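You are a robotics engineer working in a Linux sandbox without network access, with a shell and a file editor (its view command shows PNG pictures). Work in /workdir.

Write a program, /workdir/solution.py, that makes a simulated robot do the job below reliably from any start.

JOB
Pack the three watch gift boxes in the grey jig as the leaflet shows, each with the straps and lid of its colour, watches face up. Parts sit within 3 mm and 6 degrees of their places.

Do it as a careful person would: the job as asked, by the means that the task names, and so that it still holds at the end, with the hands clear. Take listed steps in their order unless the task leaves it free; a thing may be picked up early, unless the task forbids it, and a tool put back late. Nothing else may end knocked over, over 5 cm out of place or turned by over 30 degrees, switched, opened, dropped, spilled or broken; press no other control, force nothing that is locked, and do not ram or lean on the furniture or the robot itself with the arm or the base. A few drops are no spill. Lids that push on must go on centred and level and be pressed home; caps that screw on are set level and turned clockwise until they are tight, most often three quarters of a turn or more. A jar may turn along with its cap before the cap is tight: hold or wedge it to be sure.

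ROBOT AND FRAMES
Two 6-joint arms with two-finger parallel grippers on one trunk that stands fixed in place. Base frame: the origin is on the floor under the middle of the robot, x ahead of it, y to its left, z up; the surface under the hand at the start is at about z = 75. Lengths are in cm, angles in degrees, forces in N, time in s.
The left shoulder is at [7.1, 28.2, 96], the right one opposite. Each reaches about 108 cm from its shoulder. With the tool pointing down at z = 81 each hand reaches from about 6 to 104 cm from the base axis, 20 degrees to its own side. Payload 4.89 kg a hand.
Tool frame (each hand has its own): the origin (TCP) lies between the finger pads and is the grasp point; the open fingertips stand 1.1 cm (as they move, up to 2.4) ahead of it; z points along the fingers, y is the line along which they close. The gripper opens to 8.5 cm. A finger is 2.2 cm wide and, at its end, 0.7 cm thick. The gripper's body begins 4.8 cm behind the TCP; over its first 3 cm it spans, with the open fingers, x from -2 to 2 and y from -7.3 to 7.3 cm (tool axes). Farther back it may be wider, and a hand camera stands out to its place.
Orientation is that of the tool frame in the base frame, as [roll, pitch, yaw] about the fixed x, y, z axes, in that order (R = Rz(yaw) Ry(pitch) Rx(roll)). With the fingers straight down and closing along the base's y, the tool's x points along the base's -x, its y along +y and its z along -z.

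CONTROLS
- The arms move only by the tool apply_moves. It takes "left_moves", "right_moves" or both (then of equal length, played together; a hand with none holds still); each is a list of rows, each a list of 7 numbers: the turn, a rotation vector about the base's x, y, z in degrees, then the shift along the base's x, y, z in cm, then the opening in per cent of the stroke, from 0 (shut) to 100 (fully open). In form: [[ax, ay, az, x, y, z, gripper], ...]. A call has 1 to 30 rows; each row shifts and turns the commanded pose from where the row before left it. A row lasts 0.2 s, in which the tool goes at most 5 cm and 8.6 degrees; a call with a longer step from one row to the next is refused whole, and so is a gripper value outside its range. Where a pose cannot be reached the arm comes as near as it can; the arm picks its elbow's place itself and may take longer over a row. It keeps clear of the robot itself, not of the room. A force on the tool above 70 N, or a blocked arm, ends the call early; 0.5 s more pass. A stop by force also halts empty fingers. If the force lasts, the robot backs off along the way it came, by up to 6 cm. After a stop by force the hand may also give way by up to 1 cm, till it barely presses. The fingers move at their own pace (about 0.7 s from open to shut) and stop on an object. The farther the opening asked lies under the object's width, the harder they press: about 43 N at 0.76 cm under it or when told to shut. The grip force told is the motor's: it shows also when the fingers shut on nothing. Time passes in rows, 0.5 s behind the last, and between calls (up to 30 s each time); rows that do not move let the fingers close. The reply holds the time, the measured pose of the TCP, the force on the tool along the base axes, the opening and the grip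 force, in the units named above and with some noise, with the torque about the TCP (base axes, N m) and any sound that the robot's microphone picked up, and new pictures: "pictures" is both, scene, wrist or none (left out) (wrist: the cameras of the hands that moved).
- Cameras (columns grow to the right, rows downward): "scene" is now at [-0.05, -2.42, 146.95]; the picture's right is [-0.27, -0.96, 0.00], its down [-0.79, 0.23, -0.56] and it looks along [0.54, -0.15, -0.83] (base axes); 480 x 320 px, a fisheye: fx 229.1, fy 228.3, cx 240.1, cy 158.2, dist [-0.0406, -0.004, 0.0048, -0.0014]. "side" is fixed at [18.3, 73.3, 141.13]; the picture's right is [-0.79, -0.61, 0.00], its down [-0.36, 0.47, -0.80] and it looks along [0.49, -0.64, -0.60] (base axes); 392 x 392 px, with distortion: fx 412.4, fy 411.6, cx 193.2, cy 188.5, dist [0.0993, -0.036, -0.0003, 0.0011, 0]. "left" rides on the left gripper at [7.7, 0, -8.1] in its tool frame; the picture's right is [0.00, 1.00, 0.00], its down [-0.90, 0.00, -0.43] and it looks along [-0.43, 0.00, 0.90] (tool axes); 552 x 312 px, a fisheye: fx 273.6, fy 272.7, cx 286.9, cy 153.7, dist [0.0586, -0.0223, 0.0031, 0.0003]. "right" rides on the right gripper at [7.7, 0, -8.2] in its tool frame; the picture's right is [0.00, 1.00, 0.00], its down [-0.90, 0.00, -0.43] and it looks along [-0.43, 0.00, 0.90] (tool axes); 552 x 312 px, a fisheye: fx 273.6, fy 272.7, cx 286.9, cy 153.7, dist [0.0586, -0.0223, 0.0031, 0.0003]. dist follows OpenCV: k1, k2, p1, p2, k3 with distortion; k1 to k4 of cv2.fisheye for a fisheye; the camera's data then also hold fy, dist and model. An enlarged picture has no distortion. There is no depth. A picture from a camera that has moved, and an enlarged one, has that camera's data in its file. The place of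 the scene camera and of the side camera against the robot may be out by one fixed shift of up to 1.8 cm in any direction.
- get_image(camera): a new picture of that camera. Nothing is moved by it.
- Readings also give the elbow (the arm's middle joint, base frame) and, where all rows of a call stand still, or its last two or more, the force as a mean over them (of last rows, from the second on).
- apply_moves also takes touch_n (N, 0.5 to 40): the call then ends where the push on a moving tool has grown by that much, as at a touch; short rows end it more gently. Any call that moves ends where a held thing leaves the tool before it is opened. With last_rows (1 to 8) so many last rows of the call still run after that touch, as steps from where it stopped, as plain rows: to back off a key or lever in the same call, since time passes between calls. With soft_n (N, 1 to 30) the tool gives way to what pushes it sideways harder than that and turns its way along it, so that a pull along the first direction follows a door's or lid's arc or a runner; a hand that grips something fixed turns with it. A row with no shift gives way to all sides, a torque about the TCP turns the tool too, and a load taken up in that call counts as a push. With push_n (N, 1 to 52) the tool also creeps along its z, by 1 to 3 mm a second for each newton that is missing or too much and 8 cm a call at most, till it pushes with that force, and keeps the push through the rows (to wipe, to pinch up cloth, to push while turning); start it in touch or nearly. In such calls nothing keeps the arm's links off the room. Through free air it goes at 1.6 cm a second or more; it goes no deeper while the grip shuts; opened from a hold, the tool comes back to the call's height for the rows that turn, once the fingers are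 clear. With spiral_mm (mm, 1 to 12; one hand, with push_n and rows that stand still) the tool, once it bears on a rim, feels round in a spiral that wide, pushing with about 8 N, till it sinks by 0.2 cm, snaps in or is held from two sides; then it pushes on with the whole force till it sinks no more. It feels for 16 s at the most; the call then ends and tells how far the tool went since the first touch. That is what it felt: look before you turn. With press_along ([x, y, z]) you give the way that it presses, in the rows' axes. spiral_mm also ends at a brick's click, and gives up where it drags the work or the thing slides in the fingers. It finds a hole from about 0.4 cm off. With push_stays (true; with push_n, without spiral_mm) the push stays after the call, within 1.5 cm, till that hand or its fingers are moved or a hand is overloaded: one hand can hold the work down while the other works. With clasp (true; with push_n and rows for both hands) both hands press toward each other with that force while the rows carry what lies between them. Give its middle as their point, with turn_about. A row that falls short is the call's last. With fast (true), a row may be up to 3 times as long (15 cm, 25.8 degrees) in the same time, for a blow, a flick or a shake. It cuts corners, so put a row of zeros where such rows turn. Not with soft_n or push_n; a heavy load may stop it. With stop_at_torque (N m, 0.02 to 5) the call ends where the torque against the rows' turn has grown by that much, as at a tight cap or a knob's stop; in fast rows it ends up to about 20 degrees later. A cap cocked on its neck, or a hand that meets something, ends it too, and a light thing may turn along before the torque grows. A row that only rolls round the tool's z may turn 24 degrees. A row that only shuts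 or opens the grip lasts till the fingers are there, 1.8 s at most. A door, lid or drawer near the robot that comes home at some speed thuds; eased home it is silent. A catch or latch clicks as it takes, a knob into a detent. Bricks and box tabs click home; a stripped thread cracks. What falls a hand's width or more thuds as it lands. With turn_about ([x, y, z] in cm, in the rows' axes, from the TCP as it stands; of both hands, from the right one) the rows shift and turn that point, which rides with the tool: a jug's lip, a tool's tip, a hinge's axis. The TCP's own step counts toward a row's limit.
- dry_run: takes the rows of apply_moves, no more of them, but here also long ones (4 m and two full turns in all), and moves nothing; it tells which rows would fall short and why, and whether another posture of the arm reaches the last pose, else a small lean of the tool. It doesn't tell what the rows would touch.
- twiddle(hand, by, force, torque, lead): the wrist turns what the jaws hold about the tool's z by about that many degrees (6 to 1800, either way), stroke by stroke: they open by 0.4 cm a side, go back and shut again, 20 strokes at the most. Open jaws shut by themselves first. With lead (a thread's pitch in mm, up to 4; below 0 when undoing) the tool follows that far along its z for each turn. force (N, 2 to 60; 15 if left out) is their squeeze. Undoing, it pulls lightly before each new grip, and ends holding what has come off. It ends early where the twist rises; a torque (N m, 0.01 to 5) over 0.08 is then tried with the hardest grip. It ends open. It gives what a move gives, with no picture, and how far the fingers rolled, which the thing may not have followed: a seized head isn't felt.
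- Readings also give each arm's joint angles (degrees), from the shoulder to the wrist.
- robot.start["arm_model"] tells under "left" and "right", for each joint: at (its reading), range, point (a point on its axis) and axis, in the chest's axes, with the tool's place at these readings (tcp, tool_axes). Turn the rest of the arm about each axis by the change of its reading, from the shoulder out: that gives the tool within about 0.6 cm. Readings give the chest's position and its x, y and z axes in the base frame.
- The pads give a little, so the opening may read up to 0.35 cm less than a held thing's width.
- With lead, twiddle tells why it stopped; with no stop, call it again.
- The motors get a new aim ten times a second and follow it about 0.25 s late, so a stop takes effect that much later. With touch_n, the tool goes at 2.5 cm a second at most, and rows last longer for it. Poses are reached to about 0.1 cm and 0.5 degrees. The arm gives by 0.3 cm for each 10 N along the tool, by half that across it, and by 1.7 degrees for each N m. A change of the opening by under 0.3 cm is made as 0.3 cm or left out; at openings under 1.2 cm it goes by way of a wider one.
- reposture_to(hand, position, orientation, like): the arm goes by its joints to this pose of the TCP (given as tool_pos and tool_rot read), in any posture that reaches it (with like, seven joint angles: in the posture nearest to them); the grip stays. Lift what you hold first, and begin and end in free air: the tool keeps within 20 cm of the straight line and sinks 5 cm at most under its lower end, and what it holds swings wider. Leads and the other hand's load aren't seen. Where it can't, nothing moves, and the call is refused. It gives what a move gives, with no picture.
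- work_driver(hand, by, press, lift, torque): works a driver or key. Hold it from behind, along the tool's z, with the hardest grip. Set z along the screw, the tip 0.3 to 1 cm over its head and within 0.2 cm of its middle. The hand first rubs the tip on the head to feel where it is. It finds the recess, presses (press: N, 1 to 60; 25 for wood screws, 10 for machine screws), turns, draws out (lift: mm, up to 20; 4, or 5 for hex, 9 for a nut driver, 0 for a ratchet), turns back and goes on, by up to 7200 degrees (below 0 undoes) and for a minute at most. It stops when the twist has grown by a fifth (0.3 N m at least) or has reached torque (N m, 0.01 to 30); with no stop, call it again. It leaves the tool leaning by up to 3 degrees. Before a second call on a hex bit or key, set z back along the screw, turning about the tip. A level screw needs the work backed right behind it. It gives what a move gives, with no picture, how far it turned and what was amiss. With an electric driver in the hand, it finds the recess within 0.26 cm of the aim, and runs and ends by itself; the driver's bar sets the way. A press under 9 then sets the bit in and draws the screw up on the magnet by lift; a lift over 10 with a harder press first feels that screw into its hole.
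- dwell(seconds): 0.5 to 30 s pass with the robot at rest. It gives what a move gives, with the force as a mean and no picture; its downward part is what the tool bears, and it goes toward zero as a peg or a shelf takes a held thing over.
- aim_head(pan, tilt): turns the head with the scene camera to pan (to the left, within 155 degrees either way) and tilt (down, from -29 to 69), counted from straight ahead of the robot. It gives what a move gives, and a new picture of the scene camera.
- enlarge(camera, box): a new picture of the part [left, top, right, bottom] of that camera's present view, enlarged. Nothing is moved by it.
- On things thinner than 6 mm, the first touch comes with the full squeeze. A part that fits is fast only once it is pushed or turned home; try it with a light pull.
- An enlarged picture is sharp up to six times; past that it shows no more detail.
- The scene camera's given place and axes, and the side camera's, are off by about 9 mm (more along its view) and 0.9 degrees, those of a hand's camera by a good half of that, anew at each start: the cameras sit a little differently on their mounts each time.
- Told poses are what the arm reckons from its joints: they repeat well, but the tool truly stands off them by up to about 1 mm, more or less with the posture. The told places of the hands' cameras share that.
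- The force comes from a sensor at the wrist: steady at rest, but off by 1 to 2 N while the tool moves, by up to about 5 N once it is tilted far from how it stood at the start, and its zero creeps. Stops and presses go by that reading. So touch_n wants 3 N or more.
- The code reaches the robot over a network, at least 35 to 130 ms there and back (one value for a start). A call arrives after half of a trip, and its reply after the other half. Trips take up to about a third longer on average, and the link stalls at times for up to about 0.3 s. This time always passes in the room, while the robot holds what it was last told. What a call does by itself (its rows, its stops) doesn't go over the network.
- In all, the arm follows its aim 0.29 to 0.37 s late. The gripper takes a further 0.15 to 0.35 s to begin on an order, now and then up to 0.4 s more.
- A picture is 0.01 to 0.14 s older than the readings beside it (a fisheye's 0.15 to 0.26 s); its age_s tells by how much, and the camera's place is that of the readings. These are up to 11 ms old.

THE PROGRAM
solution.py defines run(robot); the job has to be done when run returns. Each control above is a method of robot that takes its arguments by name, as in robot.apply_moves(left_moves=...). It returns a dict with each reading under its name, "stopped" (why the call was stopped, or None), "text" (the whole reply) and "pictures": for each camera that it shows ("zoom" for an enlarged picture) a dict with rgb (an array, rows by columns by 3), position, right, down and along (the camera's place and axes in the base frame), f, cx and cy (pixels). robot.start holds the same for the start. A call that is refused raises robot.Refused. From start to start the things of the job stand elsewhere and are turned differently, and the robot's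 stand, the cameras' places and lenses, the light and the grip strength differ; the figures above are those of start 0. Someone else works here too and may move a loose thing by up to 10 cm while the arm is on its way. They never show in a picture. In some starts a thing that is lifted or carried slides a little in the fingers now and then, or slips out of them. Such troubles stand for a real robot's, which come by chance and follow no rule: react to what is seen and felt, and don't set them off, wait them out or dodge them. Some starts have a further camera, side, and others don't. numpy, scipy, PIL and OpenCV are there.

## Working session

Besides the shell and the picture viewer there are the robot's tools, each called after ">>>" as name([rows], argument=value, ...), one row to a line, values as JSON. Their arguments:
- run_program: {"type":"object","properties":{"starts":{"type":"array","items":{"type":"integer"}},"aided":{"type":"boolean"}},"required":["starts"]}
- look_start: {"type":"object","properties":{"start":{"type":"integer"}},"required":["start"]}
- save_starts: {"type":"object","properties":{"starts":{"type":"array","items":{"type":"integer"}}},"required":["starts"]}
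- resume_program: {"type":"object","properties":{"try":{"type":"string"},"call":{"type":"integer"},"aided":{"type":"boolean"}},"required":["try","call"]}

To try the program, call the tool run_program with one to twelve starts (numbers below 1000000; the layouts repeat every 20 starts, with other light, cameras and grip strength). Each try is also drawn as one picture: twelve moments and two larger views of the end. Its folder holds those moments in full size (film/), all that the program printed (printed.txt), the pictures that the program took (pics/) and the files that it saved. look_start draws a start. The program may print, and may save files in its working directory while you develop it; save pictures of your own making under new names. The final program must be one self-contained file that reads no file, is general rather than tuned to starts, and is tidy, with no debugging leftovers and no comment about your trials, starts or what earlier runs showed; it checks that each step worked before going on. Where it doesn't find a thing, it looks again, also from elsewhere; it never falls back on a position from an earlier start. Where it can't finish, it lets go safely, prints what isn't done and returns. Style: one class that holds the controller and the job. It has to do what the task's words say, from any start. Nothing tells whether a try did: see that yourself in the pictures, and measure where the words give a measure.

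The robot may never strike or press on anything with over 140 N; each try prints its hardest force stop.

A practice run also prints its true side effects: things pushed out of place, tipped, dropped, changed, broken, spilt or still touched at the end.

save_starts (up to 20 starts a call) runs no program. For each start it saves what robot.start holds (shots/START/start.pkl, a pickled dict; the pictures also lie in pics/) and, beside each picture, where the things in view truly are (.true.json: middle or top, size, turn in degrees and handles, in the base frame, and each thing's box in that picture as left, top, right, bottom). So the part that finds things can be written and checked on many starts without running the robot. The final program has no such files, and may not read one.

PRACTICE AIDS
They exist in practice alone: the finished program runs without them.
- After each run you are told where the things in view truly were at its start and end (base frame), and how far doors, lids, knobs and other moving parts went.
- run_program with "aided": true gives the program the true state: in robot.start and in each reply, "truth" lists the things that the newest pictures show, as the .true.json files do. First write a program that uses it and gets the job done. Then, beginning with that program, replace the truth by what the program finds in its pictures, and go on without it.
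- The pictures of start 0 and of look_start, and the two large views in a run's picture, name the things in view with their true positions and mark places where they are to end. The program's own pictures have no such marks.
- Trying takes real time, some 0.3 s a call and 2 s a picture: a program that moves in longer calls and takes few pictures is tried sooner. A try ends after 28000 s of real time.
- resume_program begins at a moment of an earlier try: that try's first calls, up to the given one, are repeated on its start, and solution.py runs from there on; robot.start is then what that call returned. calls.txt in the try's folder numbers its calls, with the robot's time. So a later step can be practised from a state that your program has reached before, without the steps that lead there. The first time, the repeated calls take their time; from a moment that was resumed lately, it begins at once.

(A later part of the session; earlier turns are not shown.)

```bash
cd /workdir && sed -n 720,1000p part_ctrl.py
```

```text
                height = max((ground(tips) - tips[:, 2]).max() + 0.15, side[0, 2] + 0.1)
                if distance < 0.2 or height > side[1, 2] - 0.25 or not reachable(hand, raised(start, height + 3)):
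                    continue
                squeezed = max((np.minimum(gaps(0), 0.3) - gaps(way * distance * stage)).max() for stage in (0.2, 0.4, 0.7, 1))
                cost = 10 * max(squeezed - 0.1, 0) + np.maximum(2 - gaps(way * distance), 0).max() + 0.15 * distance
                if self.leaflet_gap(raised(start, height), SHUT) > 1 and (homing or squeezed < 0.5):
                    yield raised(start, height), way * distance, -distance if homing else cost

    def make_room(self, hand, part, seat):
        """Pushes a part that the fingers can't get round, and finds it again."""
        self.refusals = []
        start, shift, _ = min(self.shoves(hand, part, seat), key=lambda shove: shove[2], default=(None, 0, 0))
        print('   nudge room', np.round(shift, 1), start is not None and coordinates(start).round(1))  #DBG
        self.opening[hand] = SHUT
        if start is not None and self.travel(hand, raised(start, 3)):
            if self.move(hand, [start], speed=0.3, touch_n=TOUCH):
                self.move(hand, [pose(*shift * (1 + RUN_UP / np.linalg.norm(shift))) @ start], speed=0.2, touch_n=2 * TOUCH)
            self.move(hand, [raised(self.where(hand), 3)], speed=0.9)
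        self.forget(part)
        self.note_stray(self.search_round(part.kind, part.colour, part.pose[:2, 3] + shift), part.colour)

    # ------------------------------------------------------------ packing

    def base_of(self, hand, nest, kind):
        """The pose of the part, or of the nest, that takes this kind of part."""
        on = STEPS[kind].on
        return self.jig[hand] @ (nest.packed[on] if on else nest.place)

    def seat_of(self, hand, nest, kind):
        """Where a part of this kind belongs."""
        x, y, _, yaw, _, _ = coordinates(self.base_of(hand, nest, kind))
        return pose(x, y, self.jig[hand][2, 3] + PLATE_HEIGHT + STEPS[kind].seat, yaw) @ pose(STEPS[kind].along)

    def hand_pose_for(self, hand, seat):
        """The hand's pose that puts the held part in its seat, turned the handiest of the ways it may lie."""
        poses = [seat @ pose(yaw=turn) @ np.linalg.inv(self.held.grip) for turn in STEPS[self.held.kind].turns]
        return min(poses, key=lambda where: abs(coordinates(where)[3]) + 1000 * (not reachable(hand, where)))

    def bring(self, hand, nest, goal):
        """Carries the held part to a pose over its nest, from one end of the nest rather than across the other boxes."""
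        jig = self.jig[hand]
        start, end = (carry(np.linalg.inv(jig), (where @ self.held.grip)[:3, 3])[:2] for where in (self.where(hand), goal))
        others = [other.place[1, 3] for other in self.nests if other is not nest and other.packed]
        lane = 11.0 if self.held.shape.length > 5 else 9.5

        def stop(point):
            return self.hovering(hand, pose(*jig[:3, :2] @ (point - end)) @ goal)

        def cost(route):
            points = np.vstack([np.linspace(a, b, 30) for a, b in zip([start] + route, route + [end])])
            steps = np.linalg.norm(np.diff(points, axis=0), axis=1)
            x, y = points[1:].T
            risky = sum(outline_distance(x, y - other, 6, 2.7) < 3 for other in others)
            risky = risky + (np.abs(x) < 7) * (np.abs(np.abs(y - end[1]) - 2.7) < 1.5) * bool(nest.packed)
            return (steps * (1 + 6 * risky)).sum() + 1000 * any(
                self.leaflet_gap(stop(point), self.held.width, self.load_points()) < 1.5 for point in route)

        routes = [[]]
        for x in (-lane, lane - 2, lane):
            gate = np.array([x, end[1]])
            routes += [[gate], [np.array([x, np.clip(start[1], -17, 17)]), gate]]
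        route = min(routes, key=cost)
        print('   route', np.round(route).tolist())  #DBG
        return all(self.travel(hand, where) and self.holding(hand) for where in [stop(point) for point in route + [end]])

    def remeasure(self, hand, nest, kind, views, turn):
        """Brings the pose of a packed box or inlay up to date, as what goes into it may shift it within its play."""
        shape, stored = SHAPES[kind], self.jig[hand] @ nest.packed[kind]
        hidden = [carry(where, other.points) for other, where in self.packed_things(hand, self.nests)
                  if where[2, 3] + other.height > stored[2, 3] + shape.height + 0.1]
        views = [without(view, hidden) for view in views]
        if kind == 'inlay':
            views += [brown_only(view) for view in views]
        where, support = locate(shape, views, stored, (0.1, 0.1, 0, turn, 0, 0), (0.25, 0.25, 0, turn, 0, 0), shape.height - 0.1)
        print('   base', offset(stored, where).round(2)[[0, 1, 3]], round(support, 2), turn)  #DBG
        if support > 0.4 and np.abs(offset(stored, where)[:2]).max() < 0.25:
            nest.packed[kind] = np.linalg.inv(self.jig[hand]) @ where

    def aim(self, hand, nest):
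        """From just over the nest, measures the held part and what takes it.  False if the part is lost."""
        kind, shape, on = self.held.kind, self.held.shape, STEPS[self.held.kind].on
        seat = self.seat_of(hand, nest, kind)
        goal = self.hand_pose_for(hand, seat)
        ahead = carry(np.linalg.inv(goal), seat[:3, 3])[0]
        goal = pose(*goal[:3, 3], coordinates(goal)[3]) @ pose(np.clip(ahead + 2.3, 0, 2.5) if shape.length > 5 and on else 0)
        if not (self.bring(hand, nest, goal) and self.measure_grip(hand)):
            return False
        if on:
            shown = np.minimum(solid(SHAPES[on]), (0 if shape.length > 5 else np.inf, np.inf, np.inf))
            view = self.look(hand, carry(self.base_of(hand, nest, kind), shown))
            self.remeasure(hand, nest, on, [without(view, [carry(view.hand @ self.held.grip, shape.points)])], 0.3)
        return True

    def put_in(self, hand, nest):
        """Lowers the held part into its place, feeling round a little if it catches.  False if it didn't go in."""
        kind, shape, step = self.held.kind, self.held.shape, STEPS[self.held.kind]
        plate = self.jig[hand][2, 3] + PLATE_HEIGHT
        entry = max([step.rim] + [where[2, 3] - PLATE_HEIGHT + SHAPES[other].height for other, where in nest.packed.items()
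                                  if kind == 'lid']) - step.seat
        for probe in PROBES:
            if not (self.holding(hand) and self.aim(hand, nest)):
                return False
            seat = self.seat_of(hand, nest, kind)
            goal = self.hand_pose_for(hand, seat @ pose(*probe))
            tips = carry(goal, finger_points(self.held.width))[:, 2].min()
            short = max(plate + step.rim + 0.03 - tips, 0)
            if short > step.fall or goal[2, 2] < np.cos(np.radians(30)):
                return False
            above = raised(goal, entry + 0.4)
            if not (self.move(hand, [raised(above, 0.6), above], speed=0.5, touch_n=2 * TOUCH) and self.settle(hand, above)):
                continue
            self.move(hand, [raised(goal, short or -0.25)], speed=0.1, touch_n=TOUCH)
            print('   down', offset(goal, self.where(hand)).round(2), 'short', round(short, 2), bool(self.reading['stopped']), self.reading[hand + '_ft_force'], self.reading[hand + '_grip_force'])  #DBG
            if not self.holding(hand):
                return False
            if self.where(hand)[2, 3] - goal[2, 3] < max(short + 0.1, min(0.55 * entry, 0.35)):
                self.measure_grip(hand, lowest=np.clip(step.rim - step.seat - short, 0.1, shape.height - 0.1))
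                highest = carry(np.linalg.inv(seat) @ self.where(hand) @ self.held.grip, solid(shape)[::2])[:, 2].max()
                if highest < short + 0.4:
                    return True
                print('   nudge: tipped', round(highest, 2))  #DBG
            self.move(hand, [above], speed=0.5)
        return False

    def put_back(self, hand):
        """Sets the held part down where the table has become free; if it is the wrong way up, so that it tips over."""
        held, here, things = self.held, self.where(hand), self.things(hand)
        load, body = self.load_points(), hand_points(held.width + 1)
        tips = [(np.eye(4), 100 * (held.lying != 'upright'))]
        if held.lying == 'upturned':
            tips += [(pose(pitch=side * angle), 3 * (118 - angle)) for side in (-1, 1) for angle in (106, 112, 118)]
        if held.lying in STANDING:
            tips += [(pose(roll=side * 40), 0) for side in (-1, 1)]

        def options():
            for place, turn, (tip, cost) in product(self.free_places, range(0, 360, 30), tips):
                goal = place @ pose(yaw=turn) @ tip @ pose(z=-held.shape.height / 2) @ np.linalg.inv(held.grip)
                goal = raised(goal, self.floor - carry(goal, load)[:, 2].min())
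                fall = max(self.floor - carry(goal, body)[:, 2].min(), 0)
                goal = raised(goal, fall)
                if fall < 1.5 and reachable(hand, goal) and stretch(hand, raised(goal, HOVER)) < 0.97:
                    room = min(clearance(carry(goal, np.vstack([load, body])), things), self.leaflet_gap(goal, STROKE) - 1)
                    if held.lying != 'upright':
                        around = carry(place, ring(1, 1, 1, 0.1)[0] @ np.eye(2, 3)) - place[:3, 3]
                        cost += sum(8 * (clearance(place[:3, 3] + reach * around, things) < 0) for reach in (4, 7, 10, 14))
                    yield goal, fall, (cost + 10 * fall + 200 * max(0.8 - room, 0) + 0.2 * np.linalg.norm(goal[:2, 3] - here[:2, 3])
                                       + 0.03 * abs(unwound(hand, goal)[3] - unwound(hand, here)[3]))

        goal, fall, cost = min(options(), key=lambda option: option[2], default=(None, 0, 0))
        print('   put back at', goal is not None and coordinates(goal).round(1), round(fall, 1), round(cost))  #DBG
        if goal is not None and self.travel(hand, raised(goal, 2.5)):
            self.move(hand, [raised(goal, 0 if fall else -1.0)], speed=0.2, touch_n=TOUCH)

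    def release(self, hand):
        """Lets go and lifts the hand.  Returns where the part should be: under the hand or, if it fell, a little way back."""
        place, back = (self.where(hand) @ self.held.grip)[:2, 3], self.came_from - self.where(hand)[:2, 3]
        if not self.holding(hand):
            place = place + back * min(1, 3.5 / (np.linalg.norm(back) + 1e-9))
        self.set_opening(hand, self.held.width + (0.9 if self.held.lying == 'upright' else 2.0))
        self.held = None
        self.move(hand, [self.where(hand) @ pose(z=2.5)], speed=0.9)
        return place

    def inspect(self, hand, nest, kind):
        """Measures a part that lies in or about its seat, and notes it as packed if it sits right.  None if it isn't there."""
        shape, step = SHAPES[kind], STEPS[kind]
        seat = self.seat_of(hand, nest, kind)
        nest.packed.pop(kind, None)
        self.opening[hand] = STROKE
        views, surroundings = [], []
        for shift in ((3, 0),) if shape.length > 5 else ((0, -3), (0, 3)):
            self.travel(hand, drawn_in(hand, seat @ pose(*shift, shape.height + HOVER)))
            views.append(self.look_closely(hand, shape, seat, 0.7))
            surroundings.append(views[-1] if shape.length > 5 else self.look_closely(hand, SHAPES[step.on], self.base_of(hand, nest, kind)))
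        turning, lowest = kind != 'charger', np.clip(step.rim - step.seat, 0.1, shape.height - 0.1)
        level, level_support = locate(shape, views, seat, (0.1, 0.1, 0.1, turning, 0.5, 0.5), (0.2, 0.2, 0, 2 * turning, 0, 0), lowest)
        where, support = locate(shape, views, seat, (0.3, 0.3, 0.3, 3 * turning, 4, 4), (0.7, 0.7, 0.6, 5 * turning, 0, 0), lowest)
        print('   level', offset(seat, level).round(2), round(level_support, 2), 'free', offset(seat, where).round(2), round(support, 2))  #DBG
        if support < level_support + 0.03:
            where, support = level, level_support
        part = judge(views[0], kind, where, support)
        miss = offset(seat, where)
        print('   inspect', miss.round(2), round(support, 2), part and round(part.match, 2))  #DBG
        if part is None or part.colour not in (None, nest.colour) or support < 0.35 or part.score < 1:
            return None
        limits = (0.4, 0.4, 0.22, 4, 1.5, 3) if shape.length > 5 else (0.4, 0.4, 0.28, 4, 4, 4)
        part.flat = False
        if (np.abs(miss) < limits).all():
            nest.packed[kind] = np.linalg.inv(self.jig[hand]) @ seat @ pose(miss[0], miss[1], 0, miss[3])
            if kind in ('straps', 'watch', 'charger'):
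                self.remeasure(hand, nest, step.on, surroundings, 1.0)
            if kind != 'straps' and self.off_centre(hand, nest, kind) > 0.24:
                del nest.packed[kind]
        return part

    def off_centre(self, hand, nest, kind):
        return np.hypot(*offset(self.seat_of(hand, nest, kind), self.jig[hand] @ nest.packed[kind])[:2])

    def trace(self, hand, nest, kind, place):
        """Finds out what has become of a part that was last at this place."""
        colour = nest.colour if kind in COLOURED else None
        seat = self.seat_of(hand, nest, kind)
        part = self.inspect(hand, nest, kind) if np.linalg.norm(place - seat[:2, 3]) < 1.5 else None
        if kind not in nest.packed:
            stray = self.search_round(kind, colour, place, far=part is None)
            if stray and stray.lying == 'upright' and np.linalg.norm(stray.pose[:3, 3] - seat[:3, 3]) < 0.7:
                part = self.inspect(self.active, nest, kind)
            if stray and (part is None or stray.score > part.score - 0.1) and kind not in nest.packed:
                part = stray
        for _ in range(3):
            if kind == 'straps' and kind in nest.packed and self.off_centre(self.active, nest, kind) > 0.17:
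                print('   nudge')  #DBG
                self.drag(self.active, part, (self.seat_of(self.active, nest, kind) - part.pose)[:2, 3])
                part = self.inspect(self.active, nest, kind)
        if kind not in nest.packed:
            self.note_stray(part, colour)

    def pack(self, nest, kind):
        """Makes one attempt at getting a part into its place."""
        print(kind, nest.colour, self.reading['t'])  #DBG
        part = self.find(kind, nest.colour if kind in COLOURED else None)
        nest.attempts[kind] += 1 if part else ATTEMPTS
        if part and self.pick(part, nest):
            hand = self.active
            if not (self.held.lying == 'upright' and self.put_in(hand, nest)) and self.holding(hand):
                self.put_back(hand)
            self.trace(hand, nest, kind, self.release(hand))

    def recheck(self):
        """Looks again at the uppermost packed parts, which a fallen part may have disturbed."""
        for nest in self.nests:
            kinds = list(nest.packed)
            for kind in kinds[3:] if kinds[-1:] in (['watch'], ['charger']) else kinds[-1:]:
                print('   recheck', kind, nest.colour)  #DBG
                hand = self.hand_for((self.jig[HANDS[0]] @ nest.place)[:2, 3])
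                self.trace(hand, nest, kind, self.seat_of(hand, nest, kind)[:2, 3])

    def missing(self):
        """The steps that are left, in their order, as (nest, kind)."""
        return [(nest, kind) for kind in STEPS for nest in self.nests if kind not in nest.packed]

    def run(self):
        try:
            self.survey()
            while steps := [(nest, kind) for nest, kind in self.missing() if max(nest.attempts.values(), default=0) < ATTEMPTS]:
                nest, kind = steps[0]
                self.pack(nest, kind)
                if self.mishap and kind in nest.packed:
                    self.mishap = False
                    self.recheck()
        except (RuntimeError, self.robot.Refused) as trouble:
            print('Not done:', trouble)
            if self.held:
                self.put_back(self.active)
                self.release(self.active)
        for nest, kind in self.missing():
            print('Not done: the %s of the %s box' % (kind, nest.colour))
        if self.nests and not self.missing():
            print('All three boxes are packed.')
        if self.active:
            self.park(self.active)

    def dbg_view(self, view):  #DBG
        import pickle  #DBG
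        self.dbg_n = getattr(self, 'dbg_n', 0) + 1  #DBG
        print('   [v%d]' % self.dbg_n, end='')  #DBG
        with open('views.pkl', 'ab') as f:  #DBG
            lean = lambda p: p and SimpleNamespace(**{**vars(p), 'shape': None})  #DBG
            pickle.dump(dict(n=self.dbg_n, view={k: v for k, v in vars(view).items() if k not in ('rgb', 'smooth', 'clear')}, held=lean(self.held), jig=self.jig, leaflet=self.leaflet, nests=self.nests, gain=self.gain, focus=self.focus, correction=self.correction, loose=[lean(p) for p in self.loose], more=dict(free_places=self.free_places), t=self.reading['t'], truth=self.dbg_truth), f)  #DBG


def print(*a, **k):  #DBG
    import builtins  #DBG
    with open('log.txt', 'a') as f:  #DBG
        builtins.print(*a, **k, file=f)  #DBG
    if str(a[0]).startswith(('Not done', 'All three')): builtins.print(*a)  #DBG


def run(robot):
    Packer(robot).run()
```

```bash
cd /workdir && cat part_find.py
```

```text
# ---------------------------------------------------------------- finding things

def top_view(views, names, z, middle, half_size, cell):
    """The materials on a level square as seen from above, and a last layer that tells which cells show."""
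    steps = np.arange(-half_size, half_size + cell / 2, cell)
    points = corners(middle[0] + steps, middle[1] + steps, (z,)).reshape(len(steps), len(steps), 3)
    total, weight = np.zeros(points.shape[:2] + (len(names),), np.float32), np.zeros(points.shape[:2], np.float32)
    for view in views:
        sight = view.camera[:3, 3] - points
        steep = shows(view, points) * (sight[..., 2] / np.linalg.norm(sight, axis=2)) ** 12
        amounts = materials(view, points)
        total += np.stack([amounts[name] for name in names], -1) * steep[..., None]
        weight += steep
    layers = np.dstack([total / np.maximum(weight, 1e-9)[..., None], weight > 0]).astype(np.float32)
    return SimpleNamespace(layers=layers, points=points, cell=cell)


def rectangles(top, inner, border, yaws):
    """For each yaw: the layers' means inside a rectangle at each cell and in a border round it."""
    size = len(top.layers)
    inner = np.array([2 * int(side / top.cell / 2) + 1 for side in inner[::-1]])
    outer = inner + 2 * int(border / top.cell)
    for yaw in yaws:
        turn = cv2.getRotationMatrix2D(((size - 1) / 2,) * 2, -yaw, 1.0)
        turned = cv2.warpAffine(top.layers, turn, (size, size))
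        inside, both = (cv2.boxFilter(turned, -1, tuple(k), normalize=False, borderType=cv2.BORDER_CONSTANT)
                        for k in (inner, outer))
        means = inside / inner.prod(), (both - inside) / (outer.prod() - inner.prod())
        yield yaw, *(cv2.warpAffine(m, turn, (size, size), flags=cv2.WARP_INVERSE_MAP | cv2.INTER_LINEAR) for m in means)


def peaks(scores_by_yaw, points, span, least):
    """The peaks in layers of scores, given for each yaw, as (layer, x, y, yaw), best first."""
    best = turns = None
    for yaw, scores in scores_by_yaw:
        if best is None:
            best, turns = scores, np.full(scores.shape, float(yaw))
        turns[scores > best] = yaw
        best = np.maximum(best, scores)
    cells = np.argwhere((best == maximum_filter(best, (span, span, 1))) & (best > least))
    return [(k, *points[i, j, :2], turns[i, j, k]) for i, j, k in sorted(cells, key=lambda cell: -best[tuple(cell)])]


def best_rectangles(top, inner, border, yaws, rate, least):
    """The peaks of rate(inside, border), which gives some layers of scores."""
    scores = ((yaw, rate(inside, around)) for yaw, inside, around in rectangles(top, inner, border, yaws))
    return peaks(scores, top.points, int(min(inner) / top.cell), least)


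def edge_field(image):
    """The edges in an image as complex numbers of length up to 1, whose angle is twice that of the edge's normal."""
    along_rows, along_columns = np.gradient(cv2.GaussianBlur(image, (0, 0), 1.0), axis=(0, 1))
    field = ((along_rows + 1j * along_columns) ** 2).sum(2)
    return field / (np.abs(field) + 0.05)


def top_edges(shape):
    return (shape.above[:, 2] == 1) & (shape.below[:, 2] == -1) | (shape.points[:, 2] == shape.rim)


def best_outlines(view, shape, floor, middle, radius, yaws, least):
    """The peaks of how well the picture's edges run along those on the top of a shape that lies at this height."""
    cell = 0.2 if shape.length > 5 else 0.13
    steps = np.arange(-radius - shape.length / 2, radius + shape.length / 2, cell)
    points = corners(middle[0] + steps, middle[1] + steps, (floor + shape.height,)).reshape(len(steps), len(steps), 3)
    blur = 0.5 * cell * pixels_per_cm(view, points[len(steps) // 2])
    image = sample(cv2.GaussianBlur(np.sqrt(view.rgb + np.float32(20)), (0, 0), blur), project(view, points))
    field = edge_field(image) * shows(view, points)
    used = top_edges(shape)
    half = int(np.hypot(shape.length, shape.width) / 2 / cell) + 1

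    def scores(yaw):
        kernel = np.zeros((2 * half + 1,) * 2, np.complex64)
        cells = np.rint(carry(pose(yaw=yaw), shape.points[used])[:, :2] / cell).astype(int) + half
        np.add.at(kernel, tuple(cells.T), -(carry(pose(yaw=yaw), shape.tangents[used]) @ (1, 1j, 0)) ** 2 / used.sum())
        return sum(cv2.filter2D(part(field).copy(), -1, part(kernel).copy()) for part in (np.real, np.imag))[..., None]

    return peaks(((yaw, scores(yaw)) for yaw in yaws), points, int(0.7 * shape.width / cell), least)


def find_fixtures(views):
    """The rough poses of the jig and of the leaflet behind it, or None."""
    top = top_view(views, ['green'], TABLE_Z + 0.3, (68, 0), 60, 0.4)

    def like_jig(inside, around):
        return around[..., :1] - 2 * inside[..., :1] - (1 - inside[..., 1:])

    def like_leaflet(inside, around):
        return around[..., :1] / np.maximum(around[..., 1:], 0.5) - 2 * inside[..., :1] - (inside[..., 1:] < 0.5)

    for _, x, y, yaw in best_rectangles(top, (15.4, 28.9), 2.0, range(-30, 31, 2), like_jig, 0.45)[:1]:
        jig = pose(x, y, TABLE_Z, yaw) @ pose(PLATE_SHIFT)
        for _, x, y, yaw in best_rectangles(top, (5.0, 42.0), 1.6, range(-30, 31, 2), like_leaflet, 0.2):
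            if 9 < x - jig[0, 3] < 32 and abs(y - jig[1, 3]) < 25:
                return jig, pose(x, y, TABLE_Z, yaw) @ pose(-2.5)
    return None


def leaflet_block(leaflet):
    points = np.vstack([corners((0, 1.35 * LEAFLET_LEAN), (-LEAFLET_HALF_WIDTH, LEAFLET_HALF_WIDTH), (0,)),
                        corners((LEAFLET_LEAN,), (-LEAFLET_HALF_WIDTH, LEAFLET_HALF_WIDTH), (LEAFLET_HEIGHT,))])
    return carry(leaflet, points)


def ways_round(kind):
    """The turns that leave a part's outline much as it is, but not its face."""
    return {'straps': (0, 180), 'inlay': (0, 180), 'watch': (0, 180, 90, 270)}.get(kind, (0,))


def examine(view, kinds, guess):
    """Which of these kinds of part lies flat about here, and exactly how.  None if none of them fits."""
    parts = []
    for kind in kinds:
        shape = SHAPES[kind]
        ranges = (1.2, 1.2, 0, 9, 0, 0) if shape.length > 5 else (0.6, 0.6, 0, 15 * (kind == 'watch'), 0, 0)
        spread = (0.3, 0.3, 0.15, 5 * (kind != 'charger'), 0, 0)
        for turn in ways_round(kind):
            if has_colour(view, kind, guess @ pose(yaw=turn), 0.7):
                parts.append(judge(view, kind, *locate(shape, [view], guess @ pose(yaw=turn), spread, ranges, tries=1)))
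        if any(part and part.score > 1.4 for part in parts):
            break
    return max(filter(None, parts), key=lambda part: part.score, default=None)


def material_of(kind, colour, lying='upright'):
    """The material that shows most on a part."""
    if kind == 'straps' and lying != 'upright':
        return 'white'
    return {'inlay': 'brown', 'watch': 'black', 'charger': 'white'}.get(kind, colour)


def has_colour(view, kind, where, leniency=1.0, lying='upright'):
    """Whether the top at this pose shows a colour that such a part has."""
    shape = LYING[lying][kind]

    def amount(material):
        return share(view, shape, where, material) / leniency

    if kind == 'watch':
        return amount('neutral') + amount('blue') > 0.8 and (lying == 'upright' or amount('black') > 0.6)
    if kind == 'charger' or kind == 'straps' and lying != 'upright':
        return amount('white') > 0.7
    return tint(view, shape, where) in (('brown',) if kind == 'inlay' else COLOURS)


def judge(view, kind, where, support, lying='upright'):
    """The part with a score, if the picture bears out its colour, edges and pattern at this pose."""
    shape = LYING[lying][kind]
    plain = kind == 'bottom' or lying != 'upright'
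    if support < (0.45 if plain else 0.25) or shows(view, carry(where, shape.face[::5, ::5])).mean() < 0.85:
        return None
    if lying in STANDING:
        match = 0.6
    elif plain:
        printed = SHAPES['lid' if kind == 'bottom' else kind]
        likeness = max(pattern_match(view, printed, where @ pose(z=shape.height - printed.height, yaw=turn)) for turn in ways_round(kind))
        match = 0.7 - max(likeness - 0.2 * (lying != 'upright'), 0) - 0.5 * share(view, shape, where, 'white') * (kind == 'bottom')
    else:
        match = pattern_match(view, shape, where)
        if kind == 'watch':
            match = min(match, pattern_match(view, WATCH_CYAN, where, (-1, 0.5, 0.5))) + 0.1
    if kind == 'charger':
        match = min(match, support) if plain else max(match, support)
    if match < 0.5 or share(view, shape, where, 'green') > 0.12 or not has_colour(view, kind, where, lying=lying):
        return None
    return SimpleNamespace(kind=kind, colour=tint(view, shape, where) if kind in COLOURED else None, lying=lying, shape=shape,
                           pose=where, score=support + match, support=support, match=match, flat=True)


def find_parts(view, middle, radius, floor):
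    """The parts that show whole in this picture, within radius of a point and lying flat at this height."""
    top = top_view([view], ('neutral', 'pink', 'blue', 'brown'), floor + 1.5, middle, radius + 7, 0.25)

    def long_part(inside, around):
        contrast = inside - around - (1 - around[..., 4:])
        pale = np.maximum(contrast[..., :1], 0) * np.float32([0, 1, 1, 1])
        return (contrast[..., :4] + pale) * (inside[..., :4] > 0.2)

    guesses = [(('inlay', 'lid', 'straps', 'bottom'), x, y, yaw)
               for _, x, y, yaw in best_rectangles(top, (11.8, 5.2), 1.0, range(0, 180, 6), long_part, 0.4)]
    for kind, yaws in (('charger', (0,)), ('watch', range(0, 180, 12))):
        guesses += [((kind,), x, y, yaw)
                    for _, x, y, yaw in best_outlines(view, SHAPES[kind], floor, middle, radius, yaws, 0.3)[:12]]
    parts = []
    for kinds, x, y, yaw in guesses:
        if np.hypot(x - middle[0], y - middle[1]) < radius and not any(covers(part, (x, y)) for part in parts):
            parts += filter(None, [examine(view, kinds, pose(x, y, floor, yaw))])
    return parts


STEEPEST = 48


def height_map(things, middle, floor, hollow=False, grown=0.0):
    """A function that gives the height of what is known to lie under points; with hollow, open boxes are empty."""
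    cell, count = 0.1, 500
    steps = (np.arange(count) - count / 2) * cell
    grid = corners(middle[0] + steps, middle[1] + steps, (floor,))
    heights = np.full(len(grid), floor, np.float32)
    for shape, where in things:
        x, y, _ = carry(np.linalg.inv(where), grid).T
        aside = outline_distance(x - shape.middle, y, shape.length / 2, shape.width / 2, shape.radius)
        inside = (aside < grown) & ~((aside < -0.15 - grown) & (hollow and shape is SHAPES['bottom']))
        heights[inside] = np.maximum(heights[inside], where[2, 3] + shape.height)
    heights = heights.reshape(count, count).T.copy()
    return lambda points: np.maximum(sample(heights, (points[..., :2] - grid[0, :2]) / cell), floor)


def rests(shape, where, ground):
    """Whether a part at this pose is borne on all sides of its middle."""
    underside = carry(where, corners(np.linspace(-0.5, 0.5, 31) * shape.length, np.linspace(-0.5, 0.5, 15) * shape.width, (0,)))
    borne = np.float32(underside[underside[:, 2] < ground(underside) + 0.4, :2])
    centre = carry(where, (0, 0, shape.height / 2))[:2]
    return len(borne) > 2 and cv2.pointPolygonTest(cv2.convexHull(borne), tuple(centre), True) > -0.4


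def find_stray(views, kind, colour, lying, middle, radius, floor, things):
    """A fallen part near a point, which may lie askew or on other things, or None.

    Tries many poses at random, lets the likeliest creep toward the edges in the pictures and checks the best.
    """
    shape, random = LYING[lying][kind], np.random.default_rng(0)
    ground, footing = (height_map(things, middle, floor, kind not in ('bottom', 'lid'), grown) for grown in (0, 0.3))
    edges = np.flatnonzero(top_edges(shape))
    edges = edges[np.linspace(0, len(edges) - 1, 48).astype(int)]
    patch = corners(np.linspace(-0.4, 0.4, 5) * shape.length, np.linspace(-0.35, 0.35, 3) * shape.width, (0,))
    own = material_of(kind, colour, lying)
    size = np.degrees([2 / shape.length, 4 / shape.length, 4 / shape.width])

    def placed(trials, points):
        turns = Rotation.from_euler('ZYX', trials[:, 3:], degrees=True).as_matrix().astype(np.float32)
        return (turns @ np.float32(points - (0, 0, shape.height)).T).transpose(0, 2, 1) + np.float32(trials[:, None, :3])

    def is_known(tops):
        twins = np.reshape([carry(where, (0, 0, other.height)) for other, where in things if other is SHAPES[kind]], (-1, 3))
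        return (np.linalg.norm(tops[:, None, :3] - twins, axis=2) < 0.8).any(1)

    def fields(view, blur):
        scale = 1 / (blur * pixels_per_cm(view, np.array([[*middle, floor]])))
        image = cv2.GaussianBlur(np.sqrt(view.rgb + np.float32(20)), (0, 0), 0.5 / scale)
        field = edge_field(cv2.warpAffine(image, np.eye(2, 3) * scale, np.int32(np.array(image.shape[1::-1]) * scale)))
        return view, scale, np.float32(np.dstack([field.real, field.imag]))

    def rate(trials, maps):
        points, ends = placed(trials, shape.points[edges]), placed(trials, shape.points[edges] + 0.1 * shape.tangents[edges])
        tops, undersides = placed(trials, patch + (0, 0, shape.height)), placed(trials, patch)
        scores = -np.clip(ground(undersides) - undersides[..., 2] - 0.45, 0, 1).mean(1) - is_known(trials)
        scores -= 0.1 * np.clip((undersides[..., 2] - footing(undersides)).min(1) - 0.7, 0, 2)
        scores -= np.cos(np.radians(trials[:, 4:])).prod(1) < np.cos(np.radians(STEEPEST))
        for view, scale, field in maps:
            pixels = project(view, points)
            along = (project(view, ends) - pixels) @ (1j, 1)
            response = -(sample(field, pixels * scale) @ (1, 1j) * np.conj(along / (np.abs(along) + 1e-9)) ** 2).real
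            amounts = materials(view, tops)
            colouring = amounts[own] * shows(view, tops) - amounts['green']
            scores += ((response * shows(view, points)).mean(1) + 0.2 * colouring.mean(1)) / len(maps)
        return scores

    def distinct(trials, scores, count):
        order = np.argsort(-scores)
        cells = np.rint(trials[order][:, [0, 1, 3]] / (1.2, 1.2, 20))
        return trials[order[np.sort(np.unique(cells, axis=0, return_index=True)[1])[:count]]]

    maps = [fields(view, 0.3 if shape.length > 5 else 0.15) for view in views]
    seeds = []
    for _ in range(12):
        trials = np.c_[middle + random.uniform(-radius, radius, (10000, 2)), np.zeros(10000), random.uniform(0, 360, 10000),
                       random.normal(0, (8, 12) if shape.length > 5 else 15, (10000, 2))]
        undersides = placed(trials, patch)
        trials[:, 2] = (ground(undersides) - undersides[..., 2]).max(1)
        seeds.append(distinct(trials, rate(trials, maps[:1]), 500))
    trials = np.vstack(seeds)
    for blur, count, rounds in ((0.3, 300, 4), (0.2, 100, 8), (0.12, 30, 16), (0.06, 12, 16)):
        blur *= 1.0 if shape.length > 5 else 0.6
        maps = [fields(view, blur) for view in views]
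        trials = distinct(trials, rate(trials, maps), count)
        for _ in range(rounds):
            steps = random.normal(0, blur, (len(trials), 30, 6)) * np.r_[1, 1, 2, size] * random.uniform(0, 2, (1, 30, 1))
            steps[:, 0] = 0
            brood = trials[:, None] + steps
            trials = brood[np.arange(len(trials)), rate(brood.reshape(-1, 6), maps).reshape(-1, 30).argmax(1)]
    parts = []
    for values in distinct(trials, rate(trials, maps), 8):
        for turn in ways_round(kind) if lying == 'upright' else (0,):
            guess = pose(*values) @ pose(z=-shape.height, yaw=turn)
            where, support = locate(shape, views, guess, (0.3, 0.3, 0.3, 3 * (kind != 'charger'), 5, 5), (0.4, 0.4, 0, 0, 0, 0), tries=2)
            undersides = carry(where, patch)
            if (ground(undersides) - undersides[:, 2]).mean() > 0.6 or is_known(carry(where, [(0, 0, shape.height)])).any():
                continue
            borne_out = [part for view in views if (part := judge(view, kind, where, support, lying))
                         and (part.colour == colour or own == 'white')]
            if lying == 'upright' or len(borne_out) > 1 and support > 0.55 and rests(shape, where, footing):
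                parts += borne_out
    part = max(parts, key=lambda part: part.score, default=None)
    if part:
        heights = carry(part.pose, patch)[:, 2] - floor
        part.flat = bool(np.abs(heights).max() < 0.3)
        part.score -= min(abs(heights.mean()), 0.4)
    return part


def distance_to(part, points):
    """How far points lie outside a part's outline, seen from above."""
    shape = part.shape
    local = (np.asarray(points)[..., :2] - part.pose[:2, 3]) @ part.pose[:2, :2]
    return outline_distance(local[..., 0], local[..., 1], shape.length / 2, shape.width / 2, shape.radius)


def covers(part, point):
    return distance_to(part, point) < 0
```

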